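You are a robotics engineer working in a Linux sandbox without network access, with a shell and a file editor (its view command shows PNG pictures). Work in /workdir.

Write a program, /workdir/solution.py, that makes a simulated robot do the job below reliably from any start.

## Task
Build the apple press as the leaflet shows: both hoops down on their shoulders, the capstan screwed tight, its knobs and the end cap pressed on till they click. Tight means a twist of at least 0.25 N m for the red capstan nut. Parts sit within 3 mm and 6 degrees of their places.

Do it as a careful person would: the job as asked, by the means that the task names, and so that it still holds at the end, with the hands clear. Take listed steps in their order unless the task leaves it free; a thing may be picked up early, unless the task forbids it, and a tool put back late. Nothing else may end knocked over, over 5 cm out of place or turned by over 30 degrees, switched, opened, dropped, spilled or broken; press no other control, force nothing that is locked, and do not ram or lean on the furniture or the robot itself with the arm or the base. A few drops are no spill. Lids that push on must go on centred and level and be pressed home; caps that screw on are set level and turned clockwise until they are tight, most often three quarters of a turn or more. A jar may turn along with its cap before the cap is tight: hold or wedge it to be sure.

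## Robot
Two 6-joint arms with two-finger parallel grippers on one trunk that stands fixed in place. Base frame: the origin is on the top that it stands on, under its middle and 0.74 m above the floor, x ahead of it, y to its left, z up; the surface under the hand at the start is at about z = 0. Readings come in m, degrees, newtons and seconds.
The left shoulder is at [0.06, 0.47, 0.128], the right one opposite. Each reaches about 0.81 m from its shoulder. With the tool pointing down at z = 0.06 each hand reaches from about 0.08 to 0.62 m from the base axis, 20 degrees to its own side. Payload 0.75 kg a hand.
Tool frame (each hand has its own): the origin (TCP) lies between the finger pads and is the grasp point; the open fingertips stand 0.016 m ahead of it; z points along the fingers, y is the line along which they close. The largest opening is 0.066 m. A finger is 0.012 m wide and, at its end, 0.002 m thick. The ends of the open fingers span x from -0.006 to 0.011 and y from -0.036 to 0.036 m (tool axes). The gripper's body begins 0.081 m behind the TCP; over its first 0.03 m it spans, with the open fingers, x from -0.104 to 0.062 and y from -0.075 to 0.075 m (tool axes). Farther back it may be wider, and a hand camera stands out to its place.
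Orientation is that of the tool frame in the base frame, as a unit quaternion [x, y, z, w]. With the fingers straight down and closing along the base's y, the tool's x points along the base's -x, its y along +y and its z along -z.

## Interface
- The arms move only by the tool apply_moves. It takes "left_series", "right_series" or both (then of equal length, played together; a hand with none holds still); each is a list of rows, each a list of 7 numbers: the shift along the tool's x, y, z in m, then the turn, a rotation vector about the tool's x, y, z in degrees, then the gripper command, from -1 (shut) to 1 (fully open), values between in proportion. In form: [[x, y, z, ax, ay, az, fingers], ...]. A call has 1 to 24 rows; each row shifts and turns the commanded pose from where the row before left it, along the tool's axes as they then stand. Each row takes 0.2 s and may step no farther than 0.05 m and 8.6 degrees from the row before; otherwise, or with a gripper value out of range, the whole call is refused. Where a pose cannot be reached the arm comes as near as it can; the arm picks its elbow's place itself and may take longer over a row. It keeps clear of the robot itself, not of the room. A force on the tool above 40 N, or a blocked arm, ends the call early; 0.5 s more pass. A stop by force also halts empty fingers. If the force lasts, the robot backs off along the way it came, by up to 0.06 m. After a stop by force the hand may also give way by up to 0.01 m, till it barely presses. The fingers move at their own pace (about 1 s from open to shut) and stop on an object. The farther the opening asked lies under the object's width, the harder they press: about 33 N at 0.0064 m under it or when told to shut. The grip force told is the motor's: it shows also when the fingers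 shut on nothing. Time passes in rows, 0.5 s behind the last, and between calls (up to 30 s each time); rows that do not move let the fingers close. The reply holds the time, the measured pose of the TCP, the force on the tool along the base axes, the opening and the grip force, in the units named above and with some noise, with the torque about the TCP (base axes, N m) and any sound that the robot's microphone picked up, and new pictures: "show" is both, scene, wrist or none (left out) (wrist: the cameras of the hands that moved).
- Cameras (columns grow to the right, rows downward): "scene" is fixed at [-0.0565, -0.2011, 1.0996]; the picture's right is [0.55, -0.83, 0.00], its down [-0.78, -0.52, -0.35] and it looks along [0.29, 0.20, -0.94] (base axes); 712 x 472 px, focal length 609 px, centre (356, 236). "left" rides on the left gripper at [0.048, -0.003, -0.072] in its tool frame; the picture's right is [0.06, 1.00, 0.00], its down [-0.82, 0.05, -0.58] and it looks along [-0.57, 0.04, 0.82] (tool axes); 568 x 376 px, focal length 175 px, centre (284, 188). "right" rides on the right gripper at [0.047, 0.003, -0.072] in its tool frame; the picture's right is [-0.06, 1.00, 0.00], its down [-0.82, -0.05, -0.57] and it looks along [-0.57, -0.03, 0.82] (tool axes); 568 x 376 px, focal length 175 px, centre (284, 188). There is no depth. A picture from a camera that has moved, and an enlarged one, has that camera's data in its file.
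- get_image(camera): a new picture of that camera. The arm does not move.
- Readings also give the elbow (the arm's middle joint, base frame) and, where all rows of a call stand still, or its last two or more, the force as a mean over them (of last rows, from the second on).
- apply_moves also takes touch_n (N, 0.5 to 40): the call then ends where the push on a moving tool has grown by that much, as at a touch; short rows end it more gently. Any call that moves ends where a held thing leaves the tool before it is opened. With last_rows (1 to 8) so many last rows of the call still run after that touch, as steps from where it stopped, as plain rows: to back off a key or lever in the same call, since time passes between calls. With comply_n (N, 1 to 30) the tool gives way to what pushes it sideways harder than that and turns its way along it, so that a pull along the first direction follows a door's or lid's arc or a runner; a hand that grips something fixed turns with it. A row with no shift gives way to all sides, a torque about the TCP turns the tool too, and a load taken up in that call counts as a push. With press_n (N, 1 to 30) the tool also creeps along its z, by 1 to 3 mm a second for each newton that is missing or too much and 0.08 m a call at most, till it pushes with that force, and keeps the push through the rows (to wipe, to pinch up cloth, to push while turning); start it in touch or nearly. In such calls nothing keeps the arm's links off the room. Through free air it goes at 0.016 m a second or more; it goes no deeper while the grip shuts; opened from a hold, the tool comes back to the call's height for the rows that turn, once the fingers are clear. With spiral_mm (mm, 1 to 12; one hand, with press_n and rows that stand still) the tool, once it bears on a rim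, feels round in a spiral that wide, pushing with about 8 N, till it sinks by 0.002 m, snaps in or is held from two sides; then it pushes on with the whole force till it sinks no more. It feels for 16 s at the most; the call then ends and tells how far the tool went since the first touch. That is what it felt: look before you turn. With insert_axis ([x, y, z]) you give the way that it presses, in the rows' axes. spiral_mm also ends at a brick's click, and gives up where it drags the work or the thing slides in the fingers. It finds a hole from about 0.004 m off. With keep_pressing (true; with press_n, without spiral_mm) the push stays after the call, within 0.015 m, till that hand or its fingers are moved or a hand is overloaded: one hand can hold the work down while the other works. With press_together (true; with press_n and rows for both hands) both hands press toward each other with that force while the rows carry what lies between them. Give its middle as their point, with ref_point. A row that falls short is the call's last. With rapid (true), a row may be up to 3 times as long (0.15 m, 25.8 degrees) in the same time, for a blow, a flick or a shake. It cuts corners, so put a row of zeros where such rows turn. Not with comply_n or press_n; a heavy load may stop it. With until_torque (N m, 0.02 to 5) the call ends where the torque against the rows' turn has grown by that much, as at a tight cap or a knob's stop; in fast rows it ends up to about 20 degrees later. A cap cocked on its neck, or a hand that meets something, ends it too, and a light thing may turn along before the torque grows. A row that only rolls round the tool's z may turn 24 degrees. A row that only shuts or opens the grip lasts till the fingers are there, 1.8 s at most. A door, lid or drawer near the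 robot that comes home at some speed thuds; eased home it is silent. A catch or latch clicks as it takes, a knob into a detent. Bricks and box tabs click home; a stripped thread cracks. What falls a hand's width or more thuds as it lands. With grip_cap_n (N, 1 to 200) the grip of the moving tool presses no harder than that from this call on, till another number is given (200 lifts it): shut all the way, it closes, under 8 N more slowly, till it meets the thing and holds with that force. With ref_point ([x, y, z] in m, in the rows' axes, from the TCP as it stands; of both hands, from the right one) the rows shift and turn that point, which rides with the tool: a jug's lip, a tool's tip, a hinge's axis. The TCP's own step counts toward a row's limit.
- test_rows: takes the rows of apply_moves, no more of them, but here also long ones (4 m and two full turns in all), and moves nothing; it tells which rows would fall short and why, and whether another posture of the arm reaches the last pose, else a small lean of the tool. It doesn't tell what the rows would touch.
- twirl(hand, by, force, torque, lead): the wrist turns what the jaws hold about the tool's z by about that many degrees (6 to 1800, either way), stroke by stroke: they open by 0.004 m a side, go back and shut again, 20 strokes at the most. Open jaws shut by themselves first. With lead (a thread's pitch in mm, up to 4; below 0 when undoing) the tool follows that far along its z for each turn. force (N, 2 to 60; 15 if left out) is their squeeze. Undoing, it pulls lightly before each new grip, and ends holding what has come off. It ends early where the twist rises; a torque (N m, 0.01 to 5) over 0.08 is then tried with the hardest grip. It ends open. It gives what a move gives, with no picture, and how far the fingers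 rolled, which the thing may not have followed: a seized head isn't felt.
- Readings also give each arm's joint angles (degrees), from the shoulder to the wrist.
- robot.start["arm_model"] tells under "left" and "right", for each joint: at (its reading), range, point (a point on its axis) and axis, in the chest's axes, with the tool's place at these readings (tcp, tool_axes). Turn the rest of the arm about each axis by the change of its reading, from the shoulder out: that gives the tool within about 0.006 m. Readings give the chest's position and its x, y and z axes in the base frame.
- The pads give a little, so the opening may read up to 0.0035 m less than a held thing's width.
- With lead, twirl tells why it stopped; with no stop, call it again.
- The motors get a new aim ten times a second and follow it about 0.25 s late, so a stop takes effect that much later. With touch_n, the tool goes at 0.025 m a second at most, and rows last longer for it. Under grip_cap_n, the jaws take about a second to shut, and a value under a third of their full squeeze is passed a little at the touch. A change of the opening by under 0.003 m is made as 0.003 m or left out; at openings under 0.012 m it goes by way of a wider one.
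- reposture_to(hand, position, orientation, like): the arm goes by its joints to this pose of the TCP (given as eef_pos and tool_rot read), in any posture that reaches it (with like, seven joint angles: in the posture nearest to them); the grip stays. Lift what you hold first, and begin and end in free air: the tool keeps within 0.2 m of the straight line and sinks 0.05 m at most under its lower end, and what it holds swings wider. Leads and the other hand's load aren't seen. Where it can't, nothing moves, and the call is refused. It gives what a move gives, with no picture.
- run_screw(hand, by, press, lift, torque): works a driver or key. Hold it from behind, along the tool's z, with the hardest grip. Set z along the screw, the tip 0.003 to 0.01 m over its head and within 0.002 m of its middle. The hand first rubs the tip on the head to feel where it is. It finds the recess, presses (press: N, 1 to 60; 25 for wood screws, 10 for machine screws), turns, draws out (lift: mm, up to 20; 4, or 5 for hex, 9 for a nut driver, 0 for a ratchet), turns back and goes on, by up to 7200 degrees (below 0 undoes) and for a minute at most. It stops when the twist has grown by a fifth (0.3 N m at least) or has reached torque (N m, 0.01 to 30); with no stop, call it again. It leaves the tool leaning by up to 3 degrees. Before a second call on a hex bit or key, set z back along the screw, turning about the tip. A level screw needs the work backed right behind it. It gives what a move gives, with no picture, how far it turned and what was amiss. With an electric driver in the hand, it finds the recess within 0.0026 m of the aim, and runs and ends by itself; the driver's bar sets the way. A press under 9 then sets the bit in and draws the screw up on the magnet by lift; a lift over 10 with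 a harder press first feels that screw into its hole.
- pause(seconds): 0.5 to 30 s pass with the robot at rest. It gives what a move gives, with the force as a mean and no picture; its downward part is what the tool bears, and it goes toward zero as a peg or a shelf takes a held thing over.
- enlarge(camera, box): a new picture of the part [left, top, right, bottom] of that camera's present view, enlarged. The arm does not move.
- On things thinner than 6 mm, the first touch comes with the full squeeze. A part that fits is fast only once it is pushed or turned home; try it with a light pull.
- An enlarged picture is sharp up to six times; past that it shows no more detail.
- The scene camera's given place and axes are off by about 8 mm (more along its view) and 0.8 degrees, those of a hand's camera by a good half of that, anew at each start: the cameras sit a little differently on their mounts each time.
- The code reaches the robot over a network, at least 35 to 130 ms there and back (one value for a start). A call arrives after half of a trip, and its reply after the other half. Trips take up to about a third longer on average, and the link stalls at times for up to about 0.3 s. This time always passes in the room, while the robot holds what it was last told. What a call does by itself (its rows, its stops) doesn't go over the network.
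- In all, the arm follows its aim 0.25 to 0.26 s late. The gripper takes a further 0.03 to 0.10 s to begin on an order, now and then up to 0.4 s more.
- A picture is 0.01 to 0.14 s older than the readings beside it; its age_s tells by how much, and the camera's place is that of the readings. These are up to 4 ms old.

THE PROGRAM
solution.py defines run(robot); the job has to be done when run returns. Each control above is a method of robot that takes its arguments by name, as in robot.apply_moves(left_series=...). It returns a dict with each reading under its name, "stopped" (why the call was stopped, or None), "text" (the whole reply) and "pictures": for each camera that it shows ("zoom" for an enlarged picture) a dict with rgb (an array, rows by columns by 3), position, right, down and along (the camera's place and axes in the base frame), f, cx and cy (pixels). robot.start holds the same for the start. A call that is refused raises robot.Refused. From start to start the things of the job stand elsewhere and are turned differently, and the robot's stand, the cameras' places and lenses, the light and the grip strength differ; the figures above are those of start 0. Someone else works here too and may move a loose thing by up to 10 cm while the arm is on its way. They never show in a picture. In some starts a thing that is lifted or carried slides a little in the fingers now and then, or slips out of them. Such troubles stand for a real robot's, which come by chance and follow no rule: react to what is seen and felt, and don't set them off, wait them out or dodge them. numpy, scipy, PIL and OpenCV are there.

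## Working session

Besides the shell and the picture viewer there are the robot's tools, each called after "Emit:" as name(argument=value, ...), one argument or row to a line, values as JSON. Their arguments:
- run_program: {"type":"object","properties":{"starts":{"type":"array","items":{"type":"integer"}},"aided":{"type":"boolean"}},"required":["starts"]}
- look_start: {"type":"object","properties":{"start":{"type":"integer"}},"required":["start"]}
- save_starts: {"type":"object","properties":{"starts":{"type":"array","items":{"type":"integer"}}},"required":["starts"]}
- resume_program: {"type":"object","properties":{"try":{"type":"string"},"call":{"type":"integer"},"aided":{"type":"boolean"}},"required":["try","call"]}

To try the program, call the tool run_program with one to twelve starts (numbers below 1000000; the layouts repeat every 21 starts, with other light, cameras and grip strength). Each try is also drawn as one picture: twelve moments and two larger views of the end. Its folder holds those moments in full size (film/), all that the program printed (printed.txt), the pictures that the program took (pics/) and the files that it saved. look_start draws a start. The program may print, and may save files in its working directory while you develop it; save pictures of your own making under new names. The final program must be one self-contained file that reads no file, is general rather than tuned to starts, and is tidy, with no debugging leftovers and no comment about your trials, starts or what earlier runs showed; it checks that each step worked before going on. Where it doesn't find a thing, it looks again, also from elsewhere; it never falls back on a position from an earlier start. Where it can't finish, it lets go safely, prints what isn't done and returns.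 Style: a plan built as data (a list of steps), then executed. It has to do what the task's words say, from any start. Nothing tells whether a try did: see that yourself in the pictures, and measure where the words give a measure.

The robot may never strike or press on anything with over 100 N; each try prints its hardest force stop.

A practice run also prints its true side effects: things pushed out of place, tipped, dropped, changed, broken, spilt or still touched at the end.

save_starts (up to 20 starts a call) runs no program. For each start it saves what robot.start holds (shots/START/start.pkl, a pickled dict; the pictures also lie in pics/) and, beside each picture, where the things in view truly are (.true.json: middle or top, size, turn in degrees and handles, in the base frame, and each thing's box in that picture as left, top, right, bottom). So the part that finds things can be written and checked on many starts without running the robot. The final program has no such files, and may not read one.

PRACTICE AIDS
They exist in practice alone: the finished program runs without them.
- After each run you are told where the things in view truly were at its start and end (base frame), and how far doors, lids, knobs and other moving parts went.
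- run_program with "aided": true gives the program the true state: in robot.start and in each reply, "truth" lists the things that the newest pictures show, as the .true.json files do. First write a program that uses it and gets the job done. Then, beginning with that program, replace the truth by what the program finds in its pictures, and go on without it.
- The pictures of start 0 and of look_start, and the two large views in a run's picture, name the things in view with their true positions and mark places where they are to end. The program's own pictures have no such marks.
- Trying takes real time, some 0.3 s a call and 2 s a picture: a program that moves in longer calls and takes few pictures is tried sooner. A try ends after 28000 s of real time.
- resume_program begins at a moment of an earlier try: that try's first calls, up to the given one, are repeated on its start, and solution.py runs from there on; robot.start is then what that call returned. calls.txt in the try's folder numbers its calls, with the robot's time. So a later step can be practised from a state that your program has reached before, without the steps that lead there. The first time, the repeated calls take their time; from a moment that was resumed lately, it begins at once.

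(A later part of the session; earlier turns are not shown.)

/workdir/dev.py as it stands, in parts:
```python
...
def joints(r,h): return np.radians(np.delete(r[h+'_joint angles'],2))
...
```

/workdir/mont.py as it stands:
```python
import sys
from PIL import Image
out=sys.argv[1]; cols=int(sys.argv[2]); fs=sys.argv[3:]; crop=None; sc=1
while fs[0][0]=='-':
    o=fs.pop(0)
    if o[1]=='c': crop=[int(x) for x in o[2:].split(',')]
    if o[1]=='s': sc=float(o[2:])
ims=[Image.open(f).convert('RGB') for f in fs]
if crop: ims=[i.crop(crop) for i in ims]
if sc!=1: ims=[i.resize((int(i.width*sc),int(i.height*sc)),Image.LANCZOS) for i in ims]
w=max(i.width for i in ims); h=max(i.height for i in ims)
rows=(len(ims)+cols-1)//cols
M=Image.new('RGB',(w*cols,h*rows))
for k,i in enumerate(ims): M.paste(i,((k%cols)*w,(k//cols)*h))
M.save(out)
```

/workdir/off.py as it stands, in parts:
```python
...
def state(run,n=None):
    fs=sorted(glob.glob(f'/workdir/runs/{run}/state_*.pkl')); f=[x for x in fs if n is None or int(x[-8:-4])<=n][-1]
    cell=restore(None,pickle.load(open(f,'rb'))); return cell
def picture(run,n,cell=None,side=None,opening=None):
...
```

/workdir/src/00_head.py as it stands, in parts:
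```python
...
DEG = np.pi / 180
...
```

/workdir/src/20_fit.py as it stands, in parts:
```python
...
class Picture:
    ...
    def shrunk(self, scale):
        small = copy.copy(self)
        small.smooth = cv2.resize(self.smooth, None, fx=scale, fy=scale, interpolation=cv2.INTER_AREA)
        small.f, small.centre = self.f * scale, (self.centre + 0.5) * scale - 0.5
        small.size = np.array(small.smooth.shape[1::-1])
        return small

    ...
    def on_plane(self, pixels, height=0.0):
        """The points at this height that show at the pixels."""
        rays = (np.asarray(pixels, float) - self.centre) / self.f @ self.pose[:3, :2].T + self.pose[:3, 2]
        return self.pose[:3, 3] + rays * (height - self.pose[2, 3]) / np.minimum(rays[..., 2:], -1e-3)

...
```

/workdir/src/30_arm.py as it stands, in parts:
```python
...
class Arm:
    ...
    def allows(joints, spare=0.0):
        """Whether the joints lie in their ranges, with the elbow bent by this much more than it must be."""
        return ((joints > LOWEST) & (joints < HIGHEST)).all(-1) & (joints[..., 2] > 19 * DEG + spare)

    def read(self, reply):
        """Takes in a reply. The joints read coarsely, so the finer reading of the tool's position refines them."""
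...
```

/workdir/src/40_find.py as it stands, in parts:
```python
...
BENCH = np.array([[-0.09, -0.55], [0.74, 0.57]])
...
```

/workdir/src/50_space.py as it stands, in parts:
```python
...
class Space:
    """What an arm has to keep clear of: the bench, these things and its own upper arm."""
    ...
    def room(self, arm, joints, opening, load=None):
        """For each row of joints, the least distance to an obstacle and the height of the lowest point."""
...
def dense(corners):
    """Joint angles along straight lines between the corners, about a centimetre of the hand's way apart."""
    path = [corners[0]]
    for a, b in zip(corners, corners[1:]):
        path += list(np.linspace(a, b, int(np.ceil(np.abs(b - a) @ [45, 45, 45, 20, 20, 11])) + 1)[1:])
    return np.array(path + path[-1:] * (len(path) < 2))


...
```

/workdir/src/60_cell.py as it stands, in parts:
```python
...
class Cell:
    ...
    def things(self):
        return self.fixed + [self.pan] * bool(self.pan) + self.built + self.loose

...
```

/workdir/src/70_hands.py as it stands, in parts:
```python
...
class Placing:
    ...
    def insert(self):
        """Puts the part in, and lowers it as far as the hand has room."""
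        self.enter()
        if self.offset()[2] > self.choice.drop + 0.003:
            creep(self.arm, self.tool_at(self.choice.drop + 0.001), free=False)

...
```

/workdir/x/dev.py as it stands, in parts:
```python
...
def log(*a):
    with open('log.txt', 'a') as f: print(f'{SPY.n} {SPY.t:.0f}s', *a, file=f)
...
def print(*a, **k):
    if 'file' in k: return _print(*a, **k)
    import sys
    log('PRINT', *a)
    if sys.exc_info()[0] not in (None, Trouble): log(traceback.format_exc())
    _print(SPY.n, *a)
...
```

```bash
cd /workdir && awk '$1>=622 && $1<=637' runs/032_start11/log.txt | cut -c1-330; echo; grep -a -B16 -m1 "did not get round" runs/032_start2/log.txt | cut -c1-200; cat > /tmp/t1.py <<'E'
from off import *
for run,n in (('032_start1',900),('032_start9',516),('032_start11',637)):
    c=state(run,n)
    for a in c.arms:
        print(run,a.side,a.joints/DEG,a.parked,Space(c.things()).room(a,a.joints[None],a.opening)[0])
        if not a.parked:
            hops = np.radians([[0, -lift, fold, 0, 0, 0] for lift, fold in ((0, 0), (5, 0), (10, 0), (16, 4), (24, 6), (36, 16), (48, 22))])
            for h in hops[1:4]:
                path=dense([a.joints,a.joints+h]); print(Space(c.things()).room(a,path,a.opening)[0][:14]*1000, a.allows(path[-1],-6*DEG))
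E
python3 - <<'E'
import sys; sys.path.insert(0,'/workdir'); exec(open('/tmp/t1.py').read())
E
```

```text
622 1057s   apply r n=1  p=[354.7  10.  170.7] F=[0.38 0.3  0.62] T=[-0.07  0.07  0.  ] o=46.5 
623 1059s   apply r n=7  p=[340.1  10.  202.3] F=[-1.2 -3.2 -0.2] T=[ 0.04  0.04 -0.01] o=46.5 
623 1059s     miss [-1.78 -0.84 -8.4 ] q [ 0.2  -2.75  7.2   0.46 -2.99  2.6 ] at [ 70.  53.  14. -32. 111.  86.]
624 1059s sight pan 0.66 tool moved [-0.37 -1.6   0.02] [ 0.27 -0.   -0.06] thing [0.16 0.77] 0.3
624 1059s examine capstan 0.52 moved [-0.09  0.11  0.4 ][-0.76  0.73 -0.66] at [  0.01   0.14 146.95][ -0.44   0.98 -44.99]
625 1061s   apply r n=24  p=[339.3   9.9 206.1] F=[-0.1  0.7 -2.2] T=[ 0.05 -0.07 -0.06] o=46.5 right hand out of reach, approached as far as the arm can: row 1 (row 1: the arm is stretched; short by 0.011 m and 1.0 degrees)
626 1064s   apply r n=8  p=[327.5  -2.7 182.9] F=[-2.4 -7.9 -2.1] T=[ 0.06 -0.07 -0.04] o=43.7 
626 1064s     miss [ 51.69 -11.51  22.76] q [ -31.49   12.54  -25.71   78.     15.72 -169.5 ] at [ 73.  33.  57. -37.  86.  87.]
627 1064s sight pan 0.74 tool moved [0.49 0.55 0.18] [-0.02 -0.28  0.05] thing [-0.22 -0.29] -0.3
627 1064s examine capstan 0.55 moved [ 0.14  0.43 -0.35][0.1  0.09 1.89] at [  0.4    0.2  146.59][  0.13   0.05 -43.11]
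628 1066s   apply r n=24  p=[329.1   5.6 180.9] F=[-2.1 -1.6  2.1] T=[ 0.1  -0.09  0.12] o=44.3 right hand out of reach, approached as far as the arm can: row 4 (row 4: the arm is stretched; short by 0.004 m and 8.0 degrees)
629 1071s   apply r n=24  p=[352.2 -23.3 169.4] F=[2.9 5.3 0.5] T=[ 0.01 -0.01 -0.04] o=43.7 
630 1073s   apply r n=8  p=[351.2 -30.8 177.8] F=[-1.8 -3.5 -2.3] T=[0.   0.06 0.04] o=43.7 
630 1073s     miss [18.99 24.99 12.36] q [ -6.13  32.42 -55.79  12.4   53.82 -39.95] at [ 49.  13.  90.  28.  47. -44.]
631 1078s   apply r n=23  p=[350.4 -29.9 177.1] F=[-2.4 -2.1 -1.3] T=[ 0.09 -0.03 -0.02] o=43.7 
631 1078s     miss [19.8  24.12 13.07] q [ -6.25  32.22 -55.56  12.49  53.55 -40.25] at [ 49.  14.  90.  28.  47. -44.]
632 1084s   apply r n=23 {'touch_n': 20} p=[353.1 -12.1 152.9] F=[ 2.9  1.5 -0.5] T=[-0.06  0.01  0.07] o=43.7 
632 1084s     miss [ 4.46 18.2  16.48] q [ -5.67  26.73 -47.67  11.45  51.27 -41.63] at [ 50.  18.  89.  29.  44. -45.]
632 1084s PRINT capstan: the fingers did not get round the capstan
632 1084s ===== clearing
633 1087s   apply r n=15  p=[312.2 -32.6 170.5] F=[-1.  -0.2 -1.7] T=[-0.03 -0.03 -0.12] o=43.7 
633 1087s     miss [38.19 -7.67 18.09] q [ -21.08   -0.76   -1.52   59.01   -3.42 -103.86] at [ 69.  12.  92. -31.  52.  59.]
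634 1092s   apply r n=24  p=[ -11.2 -307.   253.7] F=[ 0.6  0.2 -3.8] T=[-0.05 -0.03  0.07] o=43.7 right hand out of reach, approached as far as the arm can: row 21 (row 21: joint 6 at its end (1 is at the shoulder); short by 0.02 m and 2.0 degrees)
635 1093s   apply r n=5  p=[ -11.3 -306.3  254.1] F=[ 0.4 -1.2 -2.8] T=[-0.05 -0.02  0.07] o=43.7 right hand out of reach, approached as far as the arm can: row 1 (row 1: joint 6 at its end (1 is at the shoulder); short by 0.024 m and 3.0 degrees)
635 1093s     miss [ 291.88 -262.37   33.39] q [-130.58    3.16  -10.09   -7.48   -7.25 -175.  ] at [106. -25. 111.   7. 108. 175.]
637 1093s truth [('steel dra', [5.0, -2.0, 35.0], 0), ('black hoo', [5.0, -3.0, 67.0], 0), ('silver ho', [4.0, -3.0, 107.0], 0), ('wooden pr', [5.0, -2.0, 58.0], 0), ('round bee', [5.0, -3.0, 114.0], 0), ('round bee', [4.0, -2.0, 86.0], 0), ('brass thr', [4.0, -2.0, 133.0], 0)]
637 1093s PRINT capstan: there is no free way
637 1093s ===== clearing
637 1093s PRINT capstan: there is no free way
637 1093s ===== clearing
637 1093s PRINT capstan: there is no free way
637 1093s ===== clearing
637 1093s PRINT capstan: there is no free way
637 1093s ===== clearing
637 1093s PRINT capstan: there is no free way
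637 1093s ===== clearing
637 1093s PRINT capstan: there is no free way
637 1093s ===== clearing
637 1093s Traceback (most recent call last):
637 1093s PRINT EXC Trouble('there is no free way')
637 1093s cpu 125.914412392

612 1131s   apply l n=1  p=[351.8  68.9 170.8] F=[-5.12  6.76 -1.53] T=[0.04 0.05 0.08] o=46.4 
613 1133s   apply l n=7  p=[355.2  69.8 209.7] F=[ 0.   0.3 -0.1] T=[ 0.02 -0.03  0.06] o=46.4 
613 1133s     miss [-1.46  3.66 -4.94] q [ 0.03 -1.57  3.91 -0.49 -1.64 -0.67] at [  50.   44.   26.   10.  120. -158.]
614 1133s sight pan 0.24 tool moved [0. 0. 0.] [0. 0. 0.] thing [0. 0.] 0.0
614 1133s examine capstan 0.38 moved [1.23 1.47 0.82][ 2.42 -2.6  -2.24] at [  1.92  -0.1  138.89][  1.04  -3.54 -55.3 ]
615 1139s   apply l n=24  p=[356.   67.2 213.7] F=[ 6.9 -7.5  3.3] T=[ 0.    0.01 -0.03] o=46.4 
616 1144s   apply l n=24  p=[353.7  71.1 213.8] F=[ 1.3 -0.4 -0.3] T=[-0.02 -0.02 -0.01] o=46.4 
616 1144s     miss [-2.35  2.02 -2.98] q [ 0.01 -0.53  1.45  0.19 -0.46 -0.03] at [ 52.  31.  48.   5. 102. 160.]
617 1144s sight pan 0.44 tool moved [-2.05  1.15  1.42] [-0.67 -0.48 -0.14] thing [ 0.91 -0.37] 0.8
617 1144s examine capstan 0.55 moved [0.85 0.04 0.73][ 1.32 -1.46 -1.4 ] at [  0.51  -0.67 139.62][  0.51  -1.99 -56.77]
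618 1146s   apply l n=5  p=[355.8  68.4 197.1] F=[ 2.5 -1.5 -0.7] T=[0.04 0.   0.01] o=46.4 
618 1146s     miss [-1.18  2.73 -4.72] q [-0.03 -0.19  1.22 -0.11 -0.24 -0.27] at [ 51.  31.  51.   6. 100. 159.]
619 1148s   apply l n=4  p=[355.7  68.8 197.3] F=[-3.5  2.9 -2.7] T=[0.   0.04 0.  ] o=46.4 
619 1148s     miss [-1.12  2.38 -4.94] q [-0.05 -0.2   1.27 -0.02 -0.38 -0.17] at [ 51.  31.  51.   6. 100. 159.]
620 1151s   apply l n=10 {'touch_n': 20} p=[358.   66.8 172. ] F=[-1.5  2.1 -1. ] T=[-0.05 -0.03 -0.03] o=46.4 
620 1151s     miss [-2.92  3.35 -6.49] q [ 0.06 -0.12  1.43 -0.02 -0.13  0.22] at [ 51.  31.  56.   6.  94. 159.]
620 1151s PRINT capstan: the fingers did not get round the capstan
032_start1 left [-25.02 -23.17 101.29   0.58 100.85   0.1 ] True [0.04]
032_start1 right [ 56.09  50.35  17.21  -2.8  121.56 155.1 ] False [0.01]
[11.1  20.52 30.3  39.91 40.  ] False
[11.1  20.52 30.3  39.91 40.   40.   40.   40.   40.  ] False
[11.1  17.32 24.62 30.8  37.49 40.   40.   40.   40.   40.   40.   40.   40.   40.  ] False
032_start9 left [  50.54   44.32   24.29    5.91  121.35 -157.4 ] False [0.03]
[30.21 38.85 40.   40.   40.  ] False
[30.21 38.85 40.   40.   40.   40.   40.   40.   40.  ] False
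[30.21 35.94 40.   40.   40.   40.   40.   40.   40.   40.   40.   40.   40.   40.  ] False
032_start9 right [-24.99 -22.16 101.28   0.11 100.93   0.2 ] True [0.04]
032_start11 left [-25.08 -22.54 101.05   0.01 100.9   -0.3 ] True [0.04]
032_start11 right [105.58 -25.16 111.09   7.48 108.25 175.  ] False [0.04]
[40. 40. 40. 40. 40.] False
[40. 40. 40. 40. 40. 40. 40. 40. 40.] False
[40. 40. 40. 40. 40. 40. 40. 40. 40. 40. 40. 40. 40. 40.] False
```

```bash
cd /workdir && grep -ah "  apply\|  repos" runs/032_start*/log.txt | sed 's/.* o=[0-9.]* *//' | grep -v '^$' | sed 's/[0-9.]\+/N/g' | sort | uniq -c | sort -rn | cut -c1-300; grep -a "out of reach" runs/032_start*/log.txt | cut -c1-60; awk '$1>=596 && $1<=613' runs/032_start2/log.txt | cut -c1-200
```

```text
     16 heard: snap
      6 stopped in row N (left hand): the torque grew by the amount asked; the commanded pose is now the measured one
      2 stopped in row N (right hand): the force on the tool changed by as much as was asked; the commanded pose now lies on the row's line, as far along as the tool got
      2 stopped in row N (left hand): the held thing left the tool; the commanded pose is now the measured one
      2 right hand out of reach, approached as far as the arm can: row N (row N: the arm is stretched; short by N m and N degrees)
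      2 right hand out of reach, approached as far as the arm can: row N (row N: joint N at its end (N is at the shoulder); short by N m and N degrees)
      1 stopped in row N (right hand): the torque grew by the amount asked; the commanded pose is now the measured one
      1 stopped in row N (right hand): the held thing left the tool; the commanded pose is now the measured one
      1 stopped in row N (left hand): the force on the tool changed by as much as was asked; the commanded pose now lies on the row's line, as far along as the tool got
      1 heard: thud
runs/032_start10/log.txt:683 1289s PRINT first knob: a place
runs/032_start11/log.txt:625 1061s   apply r n=24  p=[339.3 
runs/032_start11/log.txt:628 1066s   apply r n=24  p=[329.1 
runs/032_start11/log.txt:634 1092s   apply r n=24  p=[ -11.2
runs/032_start11/log.txt:635 1093s   apply r n=5  p=[ -11.3 
596 1093s   apply l n=24 {'until_torque': 0.35} p=[354.3  66.1 167.3] F=[-9.9 12.7  2.6] T=[-0.03  0.13  0.14] o=31.5 
597 1098s   apply l n=19 {'until_torque': 0.35} p=[352.7  68.7 166.4] F=[ 3.2 -3.5  4.3] T=[0.35 0.06 0.05] o=31.5 
597 1098s     miss [ 0.03 -1.42 -3.14] q [ 0.04 -0.09  0.76  0.13 -1.15 -0.44] at [  52.   30.   58.    5.   93. -162.]
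598 1099s   apply l n=1  p=[354.7  66.  166.4] F=[ 3.78 -4.81  1.17] T=[0.05 0.04 0.04] o=46.4 
599 1101s   apply l n=9  p=[355.   66.4 212. ] F=[-0.7  0.6 -0.7] T=[-0.08 -0.07 -0.01] o=46.4 
599 1101s     miss [-1.64  2.34 -1.06] q [-0.01 -0.78  1.52  0.   -0.63 -0.19] at [  52.   32.   47.    5.  103. -162.]
600 1101s sight pan 0.69 tool moved [ 0.28  0.56 -1.46] [-0.31  0.58 -0.05] thing [-0.13 -0.2 ] 0.3
600 1101s examine capstan 0.58 moved [-0.11  0.19 -0.86][-0.46  0.65  0.77] at [  0.05  -0.21 139.05][ -1.02  -0.51 163.58]
601 1107s   apply l n=24  p=[352.6  64.8 212.5] F=[ 5.7 -6.8  3.5] T=[ 0.08  0.08 -0.08] o=46.4 
602 1110s   apply l n=11  p=[349.6  65.4 211.4] F=[-1.7  2.5 -1.6] T=[ 0.    0.   -0.05] o=46.4 
602 1110s     miss [-1.4   2.35 -3.58] q [ 0.04 -0.4   1.32 -0.13 -0.49  0.32] at [56. 26. 56. -4. 93. 64.]
603 1110s sight pan 0.56 tool moved [ 1.22 -1.16  0.21] [ 0.31 -0.74  0.08] thing [-0.54  0.43] -0.5
603 1110s examine capstan 0.55 moved [-0.66  0.48  0.22][-0.83 -1.34 -0.45] at [  0.49  -0.65 139.27][  1.74  -1.46 163.12]
604 1112s   apply l n=5  p=[352.4  65.5 196. ] F=[ 1.6 -2.1 -0.2] T=[-0.01 -0.05  0.02] o=46.4 
604 1112s     miss [-2.38  3.37 -5.6 ] q [ 0.01 -0.37  1.61  0.03 -0.44 -0.25] at [55. 26. 60. -3. 90. 63.]
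605 1113s   apply l n=4  p=[352.3  64.7 197.8] F=[ 2.7 -3.6  1.1] T=[ 0.1  -0.02 -0.01] o=46.4 
605 1113s     miss [-2.22  4.12 -7.38] q [ 0.03 -0.11  1.52 -0.16 -0.11 -0.05] at [55. 25. 60. -3. 89. 63.]
606 1116s   apply l n=10 {'touch_n': 20} p=[357.1  65.9 169.3] F=[-1.5  1.5 -1.2] T=[ 0.   -0.06  0.04] o=46.4 
606 1116s     miss [-1.68  2.34 -5.41] q [ 0.06  0.05  0.92 -0.12 -0.14 -0.22] at [55. 26. 65. -3. 84. 63.]
607 1118s   apply l n=5 {'touch_n': 20} p=[357.5  65.5 167. ] F=[-0.4  0.8 -1.5] T=[ 0.03 -0.03 -0.04] o=46.4 
607 1118s     miss [-1.97  2.64 -3.11] q [ 0.07 -0.08  0.68 -0.12  0.23 -0.02] at [55. 26. 65. -3. 84. 63.]
608 1120s   apply l n=4 {'touch_n': 20} p=[357.3  67.2 167. ] F=[ 0.3  0.1 -0.4] T=[ 0.06  0.04 -0.04] o=46.4 
608 1120s     miss [-1.87  1.05 -3.19] q [ 0.04 -0.04  0.63  0.21 -0.13 -0.02] at [55. 26. 65. -4. 84. 63.]
609 1121s   apply l n=1  p=[357.8  69.3 166.7] F=[-1.32  2.47 -0.2 ] T=[ 0.09 -0.03 -0.06] o=31.5 
610 1127s   apply l n=24 {'until_torque': 0.35} p=[350.7  67.3 172.3] F=[-7.8  9.9 -0.7] T=[0.28 0.07 0.12] o=31.5 
611 1130s   apply l n=9 {'until_torque': 0.35} p=[351.7  70.2 171. ] F=[-7.2 10.4 -0.3] T=[ 0.   -0.02  0.09] o=31.5 
611 1130s     miss [-2.66  1.06 -3.67] q [ 0.24 -0.53  1.67 -0.19 -0.81 -0.69] at [  50.   39.   43.    9.  109. -158.]
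612 1131s   apply l n=1  p=[351.8  68.9 170.8] F=[-5.12  6.76 -1.53] T=[0.04 0.05 0.08] o=46.4 
613 1133s   apply l n=7  p=[355.2  69.8 209.7] F=[ 0.   0.3 -0.1] T=[ 0.02 -0.03  0.06] o=46.4 
613 1133s     miss [-1.46  3.66 -4.94] q [ 0.03 -1.57  3.91 -0.49 -1.64 -0.67] at [  50.   44.   26.   10.  120. -158.]
```

```bash
cd /workdir && for s in 2 4 6; do echo start $s; awk '/TAKE.*capstan/{f=1} f' runs/032_start$s/log.txt | grep -a "miss\|until_torque\|repos\|=====" | awk '/=====/{exit} 1' | sed 's/.*miss \(\[[^]]*\]\).*/\1/; s/.*until.*/W/; s/.*repos.*/ANCHOR/' | sed 's/\[ *[-0-9.]* *[-0-9.]* *\([-0-9.]*\) *\]/\1/' | tr '\n' ' ' | cut -c1-1200; echo; done; grep -a -B14 -m1 "a place is out" runs/032_start10/log.txt | cut -c1-200;  grep -a -B6 -A3 "does not show" runs/032_start3/log.txt | grep -av "miss " | cut -c1-200
```

```text
start 2
-2.57 499 875s review: lost  new [] moved [4. 3.] missing [] -0.39 1.09 4.29 0.47 4. 2.46 3.73 2.78 1.59 0.61 1.26 2.03 -1. -2.39 -1.75 2.15 0.62 -1.7 -0.24 W W -2.76 -0.54 -0.61 -1.77 -0.45 -0.7 -1.08 W W -2.92 -1.2 -2.27 -1.98 -2.12 -1.79 -1.29 -1.91 W W -2.53 -1.35 -3.81 -2.88 -1.34 -1.93 0.69 W W -3.17 -2.05 -2.53 -1.9 -1.68 -1.99 -2.08 W W -3.35 -3.06 -2.02 -2.68 -1.73 -5.13 -2.74 -0.17 W W -3.14 -1.06 -3.58 -5.6 -7.38 -5.41 -3.11 -3.19 W W -3.67 -4.94 -2.98 -4.72 -4.94 -6.49 

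start 4
-0.34 1.17 429 798s review: lost  new [] moved [1.] missing [] 0.71 1.53 4.78 0.79 2.38 2.66 1.68 0.09 0.84 2.21 -0.1 -2.81 0.58 5.89 0.45 1.06 W -3.07 -3.32 0.34 -0.55 1.13 2.88 0.89 W -2.22 -2.58 3.09 0.78 0.81 W -2.42 -1.76 -2.14 0.18 0.12 W -2.37 -2.08 1.73 4.6 0.98 1.23 W -3.12 -0.79 -2.26 2.07 0.59 W -2.82 -2.77 3.19 1.82 1.37 W -2.73 -5.75 -1.92 1.19 1.02 W -3.13 -1.09 0.08 1.56 1.19 0.47 W -2.07 -1.45 2.35 -0.55 1.83 1.93 -1.35 W -2.59 3.51 -0.13 8.81 3.58 -3.02 3.3 3.49 -1.47 W -2.57 3.59 3.59 6.18 3.65 1.8 0.29 W -2.8 1.18 6.28 3.53 2.07 2.47 -0.22 W -3.31 -4.2 -0.61 3.55 1.93 3.69 3.09 1.37 W -3.36 -1.89 -1.95 -1.89 -1.97 -2. -1.78 -1.9 

start 6
2.48 566 989s review: lost  new [] moved [2.] missing [] -0.26 -0.18 -0.33 1.86 -0.85 0.32 0.63 -0.15 -0.52 -0.84 -2.26 -3.48 -0.91 -1.69 1.53 0.01 W W -2.76 -2.75 -1.25 -2.07 -0.23 W W -2.32 0.25 0.37 0.83 -0.3 -0.53 W W -2.74 -1.36 0.4 -1.28 -0.96 W W -2.4 -0.21 0.65 -1.2 -0.13 W W -2.54 -0.79 1.88 -1.19 0.95 W W W -2.31 0.02 0.56 0.84 0.66 W W -2.2 -0.65 2.28 -0.63 0.17 W W W W -1.55 -0.94 0.57 -0.44 0.23 0.88 W W -2.63 -1.96 -1.97 -1.96 -1.98 -1.92 -1.93 -1.91 -1.91 -1.9 -1.91 -1.91 -1.89 -1.91 -1.92 -1.87 -1.83 -1.83 -1.84 -1.89 -1.87 -1.88 -1.9 0.98 

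677 1279s   apply l n=7  p=[396.4  55.1 229.8] F=[-1.8  1.3 -1.8] T=[-0.04 -0.06  0.03] o=6.1 
677 1279s     miss [0.89 0.16 0.43] q [-0.14  0.15 -0.33  0.15  0.17 -0.09] at [ 51.  31.  46.  -1.  92. -12.]
678 1283s   apply l n=9 {'touch_n': 20} p=[399.5  55.4 220.7] F=[ 6.7 -7.4  3.6] T=[ 0.    0.03 -0.06] o=6.1 
678 1283s     miss [-2.13 -0.63  0.02] q [ 0.2  -0.33  0.55  0.01 -0.3  -0.1 ] at [ 51.  30.  48.  -1.  90. -12.]
679 1284s   apply l n=4  p=[398.1  56.4 222.7] F=[-4.34  4.92 -3.11] T=[-0.02 -0.07  0.  ] o=6.1 
680 1286s   apply l n=8  p=[422.7  86.1 278.5] F=[ 2.7 -2.7  1.7] T=[ 0.04  0.05 -0.01] o=6.1 
680 1286s     miss [-0.96 -1.24 -0.56] q [ 0.14  0.32 -0.51  0.08  0.29 -0.23] at [ 47.  40.  19.  -0. 111. -15.]
681 1286s sight pan 0.31 tool moved [0. 0. 0.] [ 0.  0. -0.] thing [0. 0.] 0.0
681 1286s examine knob 0.51 moved [ 3.01 -1.86 -1.76][ 2.97  3.06 -0.11] at [-44.43 -24.06 151.77][ 1.7   4.02 42.32]
681 1286s PRINT unclear knob 0.5118338412035396 [ 0. -0. -0.]
682 1289s   apply l n=7  p=[393.7  61.9 259.2] F=[ 6.9 -9.   5. ] T=[0.01 0.07 0.02] o=6.1 
682 1289s     miss [-0.27  3.05  6.78] q [-0.19 -0.12 -1.12 -0.02  1.17 -0.05] at [ 51.  31.  38.  -1.  99. -12.]
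683 1289s sight pan 0.39 tool moved [-1.37 -2.65  0.81] [ 0.86 -1.06  0.12] thing [0.5  0.86] -1.3
683 1289s examine knob 0.49 moved [ 2.85 -1.42  0.11][ 2.34 -0.17  1.44] at [-44.86 -23.84 153.64][ 2.3   0.71 43.88]
683 1289s PRINT first knob: a place is out of reach
518 963s   apply r n=2  p=[ 277.7 -571.3  287.2] F=[ 1.6 -1.   1.1] T=[-0.06  0.03  0.  ] o=46.6 
519 968s   apply l n=24  p=[356.8  16.6 213.9] F=[-2.   3.5 -2.9] T=[-0.06  0.01 -0.02] o=45.1 
520 968s sight pan 0.14 tool moved [0. 0. 0.] [0. 0. 0.] thing [0. 0.] 0.0
520 968s examine capstan 0.16 moved [ 0.27  2.51 -2.25][-2.27  1.49 -3.76] at [  0.13  -2.52 144.54][   1.98    3.63 -174.51]
520 968s PRINT capstan: the capstan does not show on the spindle
520 968s ===== clearing
521 974s   apply l n=24  p=[277.3 570.3 285.9] F=[2.7 0.4 1.9] T=[0.02 0.09 0.03] o=45.1 
--
698 1308s   repos l n=0 {'hand': 'left', 'position': [0.36, 0.01, 0.164], 'like': [55.119, 50.661, 0.0, 21.545, 5.127, 109.609, -116.859], 'orientation': [0.997, 0.056, -0.044, 0.008]} p=[361.9  10.5 
699 1313s   apply l n=24  p=[364.    9.6 187.1] F=[ 7.1 -9.2  2.5] T=[ 0.02  0.08 -0.05] o=45.8 
700 1316s   apply l n=10  p=[361.4  17.7 210.2] F=[-2.6  4.2 -3.1] T=[-0.08 -0.03 -0.04] o=45.8 
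701 1316s sight pan 0.32 tool moved [0. 0. 0.] [ 0. -0. -0.] thing [0. 0.] 0.0
701 1316s examine capstan 0.19 moved [ 2.36  2.57 -2.24][ 0.24  0.26 -3.62] at [ -2.29   2.63 134.76][ 0.    0.38 80.01]
701 1316s PRINT capstan: the capstan does not show on the spindle
701 1316s ===== clearing
702 1322s   apply l n=24  p=[275.8 569.2 286.3] F=[0.5 0.5 0.8] T=[-0.1   0.04  0.  ] o=45.8 
--
723 1329s sight pan 0.71 tool moved [ 1.15 -0.69  1.08] [0.31 0.23 0.01] thing [-0.52  0.39] 0.5
723 1329s examine capstan 0.72 moved [ 0.08 -0.43  0.  ][ -0.19   0.04 -54.32] at [  0.43   0.04 137.  ][-0.16 -0.1  29.31]
724 1335s   apply l n=20  p=[363.8  20.4 211. ] F=[-2.6  6.8 -2. ] T=[-0.04 -0.06 -0.03] o=44.9 
725 1335s sight pan 0.19 tool moved [0. 0. 0.] [0. 0. 0.] thing [0. 0.] 0.0
725 1335s examine capstan 0.19 moved [ 0.46 -3.52 -0.01][ 0.72  0.26 -3.87] at [  2.13  -2.84 136.99][ 0.64  0.44 25.44]
725 1335s PRINT capstan: the capstan does not show on the spindle
725 1335s ===== clearing
726 1341s   apply l n=24  p=[275.3 568.5 287.3] F=[1.3 1.  1.8] T=[0.02 0.07 0.05] o=44.9 
```

```bash
cd /workdir && D=runs/032_start3/dbg; python3 mont.py /tmp/m.jpg 3 -s0.9 $D/0520_sight.jpg $D/0701_sight.jpg $D/0725_sight.jpg runs/032_start2/dbg/0614_sight.jpg runs/032_start10/dbg/0681_sight.jpg runs/032_start10/dbg/0683_examine.jpg; grep -av "miss " runs/032_start10/log.txt | awk '$1>=655 && $1<=712' | cut -c1-170
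```

```text
655 1235s   apply r n=1  p=[ 62.9 140.6  22.5] F=[0.79 4.14 0.13] T=[-0.04  0.05  0.01] o=19.7 
656 1237s   apply r n=8  p=[ 62.5 140.8  58. ] F=[ 0.7  3.2 -0.1] T=[-0.01  0.02  0.01] o=19.7 
657 1237s gauge knob 0.50 [ 0.64 -0.03 -0.88][ 0.02  2.42 -0.07]
658 1243s   apply r n=24  p=[367.2  36.9 196.5] F=[-1.1 -1.8  0.4] T=[ 0.04 -0.03  0.  ] o=19.7 
659 1245s   apply r n=3  p=[366.8  36.1 195.4] F=[-0.2 -0.5 -1.3] T=[-0.04  0.03 -0.02] o=19.7 
660 1245s gauge knob 0.57 [ 0.02  0.07 -0.13][-0.32 -0.06  0.39]
660 1245s sight capstan 0.54 tool moved [ 1.86  0.46 -0.21] [ 0.33 -0.87 -0.12] thing [-1.86 -0.46] 0.7
661 1246s   apply r n=4  p=[364.8  36.2 199.8] F=[ 1.9  3.1 -0.4] T=[-0.05  0.05 -0.08] o=19.7 
661 1246s line_up None [ 1.18 -0.13 29.07] tilt [ 0.41 -0.62 -0.21] drop 0.0 (0, 0, 0)
662 1246s gauge knob 0.62 [-0.  0.  0.][-0.01 -0.02  0.01]
662 1246s sight capstan 0.56 tool moved [-0.36 -0.23 -0.39] [-0.07 -0.    0.  ] thing [0.09 0.06] -0.0
663 1248s   apply r n=5  p=[364.5  36.2 192.1] F=[-1.3 -0.9  0.2] T=[ 0.03 -0.01  0.01] o=19.7 
663 1248s line_up None [ 0.3  -0.12 20.87] tilt [ 0.1  -0.03 -0.17] drop 0.0 (0, 0, 0)
664 1249s   apply r n=3  p=[364.   36.3 185.4] F=[0.1 0.6 3.6] T=[-0.07  0.03 -0.05] o=19.7 
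665 1254s   apply r n=22  p=[365.   36.8 183.4] F=[-1.1 -4.  -1. ] T=[ 0.07 -0.06  0.03] o=19.7 
665 1254s feel_in True [ 1.19  0.39 12.22] tilt [ 0.39 -0.23  0.27] drop 0.0 (0, 0, 0)
666 1256s   apply r n=3 {'touch_n': 20} p=[365.7  37.  175.9] F=[2.2 0.6 3.6] T=[-0.07 -0.02 -0.03] o=19.7 
666 1256s insert None [1.99 0.3  4.75] tilt [ 0.39 -0.51  0.24] drop 0.0 (0, 0, 0)
667 1256s   apply r n=1  p=[363.4  37.1 173.6] F=[0.76 0.12 2.13] T=[0.02 0.02 0.05] o=29.6 
668 1259s   apply r n=9  p=[334.6  17.1 202.8] F=[-0.1  2.7  0.8] T=[-0.05  0.01 -0.05] o=29.6 
669 1259s sight pan 0.76 tool moved [-0.03  0.02  0.9 ] [-0.35  0.53 -0.  ] thing [ 0.01 -0.01] 0.0
669 1259s examine knob 0.71 moved [0.15 0.09 1.29][-0.18  0.59  0.55] at [-47.86 -24.55 154.83][-0.39  0.5  43.  ]
670 1265s   apply r n=24  p=[ 273.9 -571.   285.6] F=[ 3.05 -0.79  2.65] T=[-0.06 -0.05 -0.08] o=29.6 
671 1266s   apply r n=1  p=[ 273.9 -571.1  285.6] F=[-0.6  0.9 -1. ] T=[ 0.01  0.02 -0.04] o=29.6 
672 1271s   apply l n=22  p=[373.9  51.9 252.8] F=[-0.2  0.3 -1.2] T=[-0.02  0.01 -0.03] o=6.1 
673 1271s sight pan 0.48 tool moved [-0.25 -1.18 -0.69] [ 0.63 -0.37  0.09] thing [0.08 0.35] -0.9
673 1271s examine knob 0.53 moved [ 1.79 -1.34 -0.34][1.55 0.37 0.92] at [-45.68 -24.49 153.2 ][ 1.34  0.93 43.37]
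674 1273s   apply l n=7  p=[399.1  54.6 227.7] F=[ 2.3 -2.6 -0.2] T=[ 0.02 -0.06 -0.02] o=6.1 
675 1275s   apply l n=7  p=[399.   54.2 225.3] F=[ 4.2 -5.3  1.2] T=[-0.03  0.02 -0.03] o=6.1 
676 1277s   apply l n=7  p=[396.3  56.2 230.6] F=[-4.8  4.6 -4.5] T=[-0.01 -0.03  0.03] o=6.1 
677 1279s   apply l n=7  p=[396.4  55.1 229.8] F=[-1.8  1.3 -1.8] T=[-0.04 -0.06  0.03] o=6.1 
678 1283s   apply l n=9 {'touch_n': 20} p=[399.5  55.4 220.7] F=[ 6.7 -7.4  3.6] T=[ 0.    0.03 -0.06] o=6.1 
679 1284s   apply l n=4  p=[398.1  56.4 222.7] F=[-4.34  4.92 -3.11] T=[-0.02 -0.07  0.  ] o=6.1 
680 1286s   apply l n=8  p=[422.7  86.1 278.5] F=[ 2.7 -2.7  1.7] T=[ 0.04  0.05 -0.01] o=6.1 
681 1286s sight pan 0.31 tool moved [0. 0. 0.] [ 0.  0. -0.] thing [0. 0.] 0.0
681 1286s examine knob 0.51 moved [ 3.01 -1.86 -1.76][ 2.97  3.06 -0.11] at [-44.43 -24.06 151.77][ 1.7   4.02 42.32]
681 1286s PRINT unclear knob 0.5118338412035396 [ 0. -0. -0.]
682 1289s   apply l n=7  p=[393.7  61.9 259.2] F=[ 6.9 -9.   5. ] T=[0.01 0.07 0.02] o=6.1 
683 1289s sight pan 0.39 tool moved [-1.37 -2.65  0.81] [ 0.86 -1.06  0.12] thing [0.5  0.86] -1.3
683 1289s examine knob 0.49 moved [ 2.85 -1.42  0.11][ 2.34 -0.17  1.44] at [-44.86 -23.84 153.64][ 2.3   0.71 43.88]
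683 1289s PRINT first knob: a place is out of reach
683 1289s ===== clearing
684 1294s   apply l n=22  p=[275.5 570.8 287.6] F=[ 0.  -0.8 -0.3] T=[ 0.01 -0.05 -0.07] o=6.1 
686 1294s truth [('steel dra', [-3.0, -0.0, 35.0], 0), ('black hoo', [-2.0, -1.0, 67.0], 0), ('silver ho', [-2.0, -1.0, 107.0], 0), ('wooden pr', [-2.0, -1.0, 58.0], 0), 
703 1294s review: lost [] new [] moved [2. 3.] missing []
704 1301s   apply l n=17  p=[335.8 304.5 444.4] F=[-1.2  0.3 -0.9] T=[ 0.02 -0.02  0.06] o=66.0 
705 1301s sight pan 0.63 tool moved [ 0.24 -2.    2.06] [ 0.56 -0.19 -0.32] thing [-0.06  1.14] 1.5
705 1301s examine knob 0.81 moved [ 0.86 -0.71  1.58][ 0.53  0.07 -0.05] at [-46.8  -24.65 155.12][ 0.48  0.26 42.4 ]
706 1305s   apply l n=15  p=[362.8  51.6 247.6] F=[-3.1  4.4 -2.6] T=[-0.06 -0.04  0.03] o=6.8 
707 1305s sight pan 0.67 tool moved [-0.11  1.04 -1.63] [-0.27 -0.18  0.01] thing [ 0.06 -0.43] 0.2
707 1305s examine knob 0.54 moved [ 1.34 -1.09 -0.06][1.05 1.02 0.46] at [-46.19 -24.62 153.48][ 0.63  1.36 42.91]
708 1308s   apply l n=7  p=[369.8  40.9 212. ] F=[ 3.3 -5.4  2.6] T=[-0.02  0.07 -0.01] o=6.8 
709 1309s   apply l n=4  p=[369.1  40.7 212.2] F=[ 0.9 -0.9  0. ] T=[-0.02 -0.04  0.01] o=6.8 
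710 1310s   apply l n=4  p=[369.8  41.6 212.9] F=[ 1.2 -2.2  0.7] T=[ 0.01 -0.04  0.03] o=6.8 
711 1311s   apply l n=2 {'touch_n': 20} p=[368.9  42.3 208. ] F=[ 4.6 -6.9  5.6] T=[-0.01  0.08 -0.07] o=6.8 
712 1313s   apply l n=6  p=[368.1  43.3 207.7] F=[-2.2   3.26 10.61] T=[ 0.01  0.12 -0.01] o=6.8 
```

View /tmp/m.jpg

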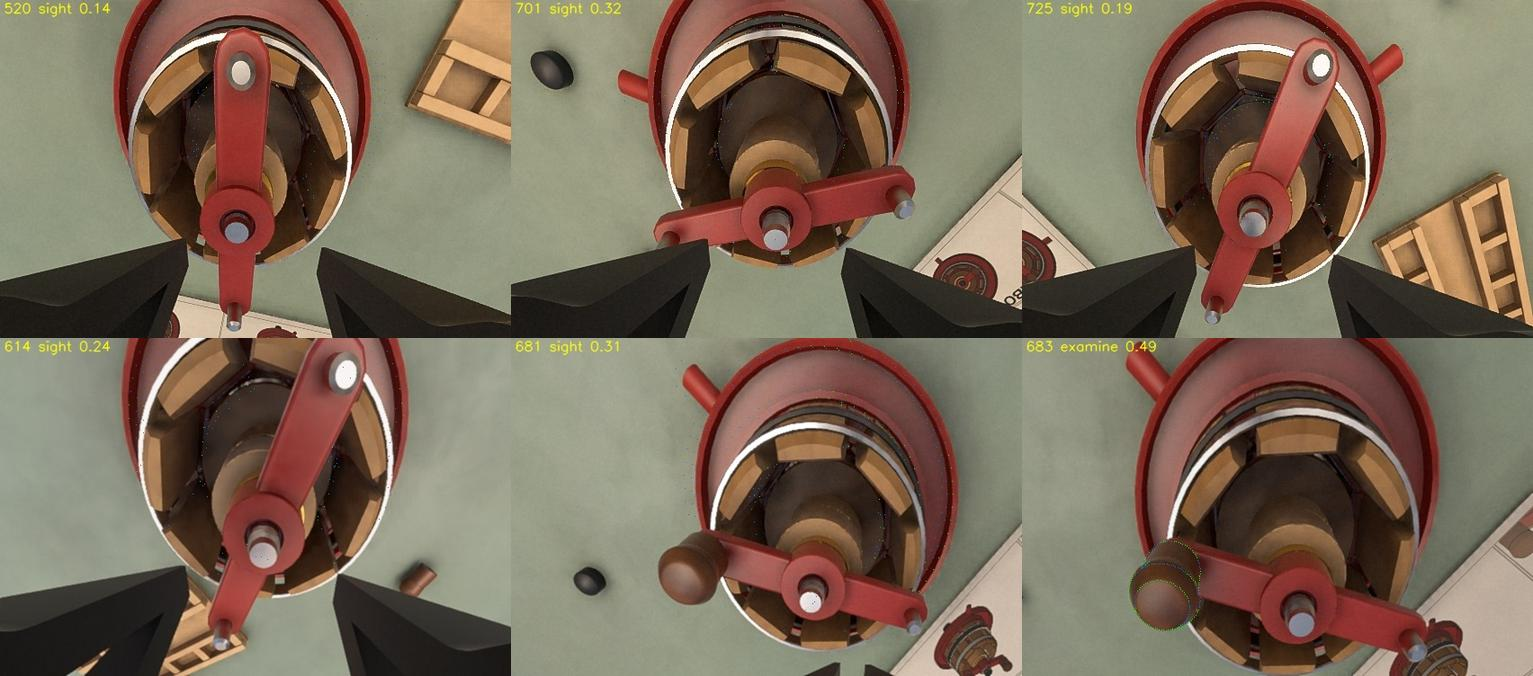

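```bash
cd /workdir && cat > /tmp/t2.py <<'E'
from off import *
import sys
out=[]
for s in range(12):
    run=f'032_start{s}'; c=state(run); log=[l for l in open(f'runs/{run}/log.txt',errors='ignore') if 'review' in l]
    calls={int(l.split()[0]):l for l in open(f'runs/{run}/calls.txt') if l.split()[0].isdigit()}
    ns=[int(l.split()[0]) for l in log][:40]
    row=[]
    for n in ns[::2]:
        try:
            scene='scene' in calls[n]
            p=picture(run,n-16) if scene else picture(run,n)
        except Exception as e: print(e); continue
        p=p.shrunk(.4)
        logs=np.log(p.smooth+4); warm,blue,light=logs[...,0]-logs[...,1],logs[...,2]-logs[...,1],logs[...,1]
        g=p.on_plane(np.dstack(np.meshgrid(*map(np.arange,p.size))))[...,:2]; on=((g>BENCH[0])&(g<BENCH[1])).all(-1)
        b=on&(np.abs(warm+.06)<.16)&(np.abs(blue+.13)<.16)&(warm+blue<-.06)&(light>4.1)
        u=[np.median(v[b]) for v in (warm,blue,light)]
        st=np.hypot(warm-u[0],blue-u[1])
        row.append([scene,*u,b.mean(),np.mean(st[b]<.07),np.percentile(st[b],80)])
    row=np.array(row); 
    for sc in (1,0):
        r=row[row[:,0]==sc]
        if len(r): print(s,sc,len(r),'min',r.min(0)[1:],'max',r.max(0)[1:])
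E
head -12 runs/032_start0/calls.txt | cut -c1-150; python3 - <<'E'
import sys; sys.path.insert(0,'/workdir'); exec(open('/tmp/t2.py').read())
E
```

```text
1 0.8 s reposture_to
2 4.9 s apply_moves
3 5.8 s reposture_to
4 10.7 s apply_moves
5 10.8 s get_image
6 11.0 s enlarge
7 11.1 s enlarge
8 11.3 s enlarge
9 11.5 s enlarge
10 11.6 s enlarge
11 11.8 s enlarge
12 12.0 s enlarge
0 0 20 min [-0.13 -0.15  4.87  0.31  0.9   0.01] max [-0.08 -0.11  5.04  0.57  1.    0.05]
1 0 20 min [-0.06 -0.21  4.65  0.42  0.85  0.03] max [ 0.01 -0.15  5.16  0.53  0.98  0.05]
2 0 13 min [-0.06 -0.13  4.78  0.14  0.97  0.01] max [ 0.   -0.11  5.35  0.64  1.    0.04]
3 0 20 min [-0.06 -0.18  4.96  0.07  0.97  0.01] max [-0.02 -0.16  5.21  0.76  1.    0.03]
numpy/_core/fromnumeric.py:3860: RuntimeWarning: Mean of empty slice.
  return _methods._mean(a, axis=axis, dtype=dtype,
numpy/_core/_methods.py:144: RuntimeWarning: invalid value encountered in divide
  ret = ret.dtype.type(ret / rcount)
numpy/_core/_methods.py:144: RuntimeWarning: invalid value encountered in scalar divide
  ret = ret.dtype.type(ret / rcount)
Traceback (most recent call last):
  File "<stdin>", line 1, in <module>
  File "<string>", line 20, in <module>
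IndexError: index -1 is out of bounds for axis 0 with size 0
```

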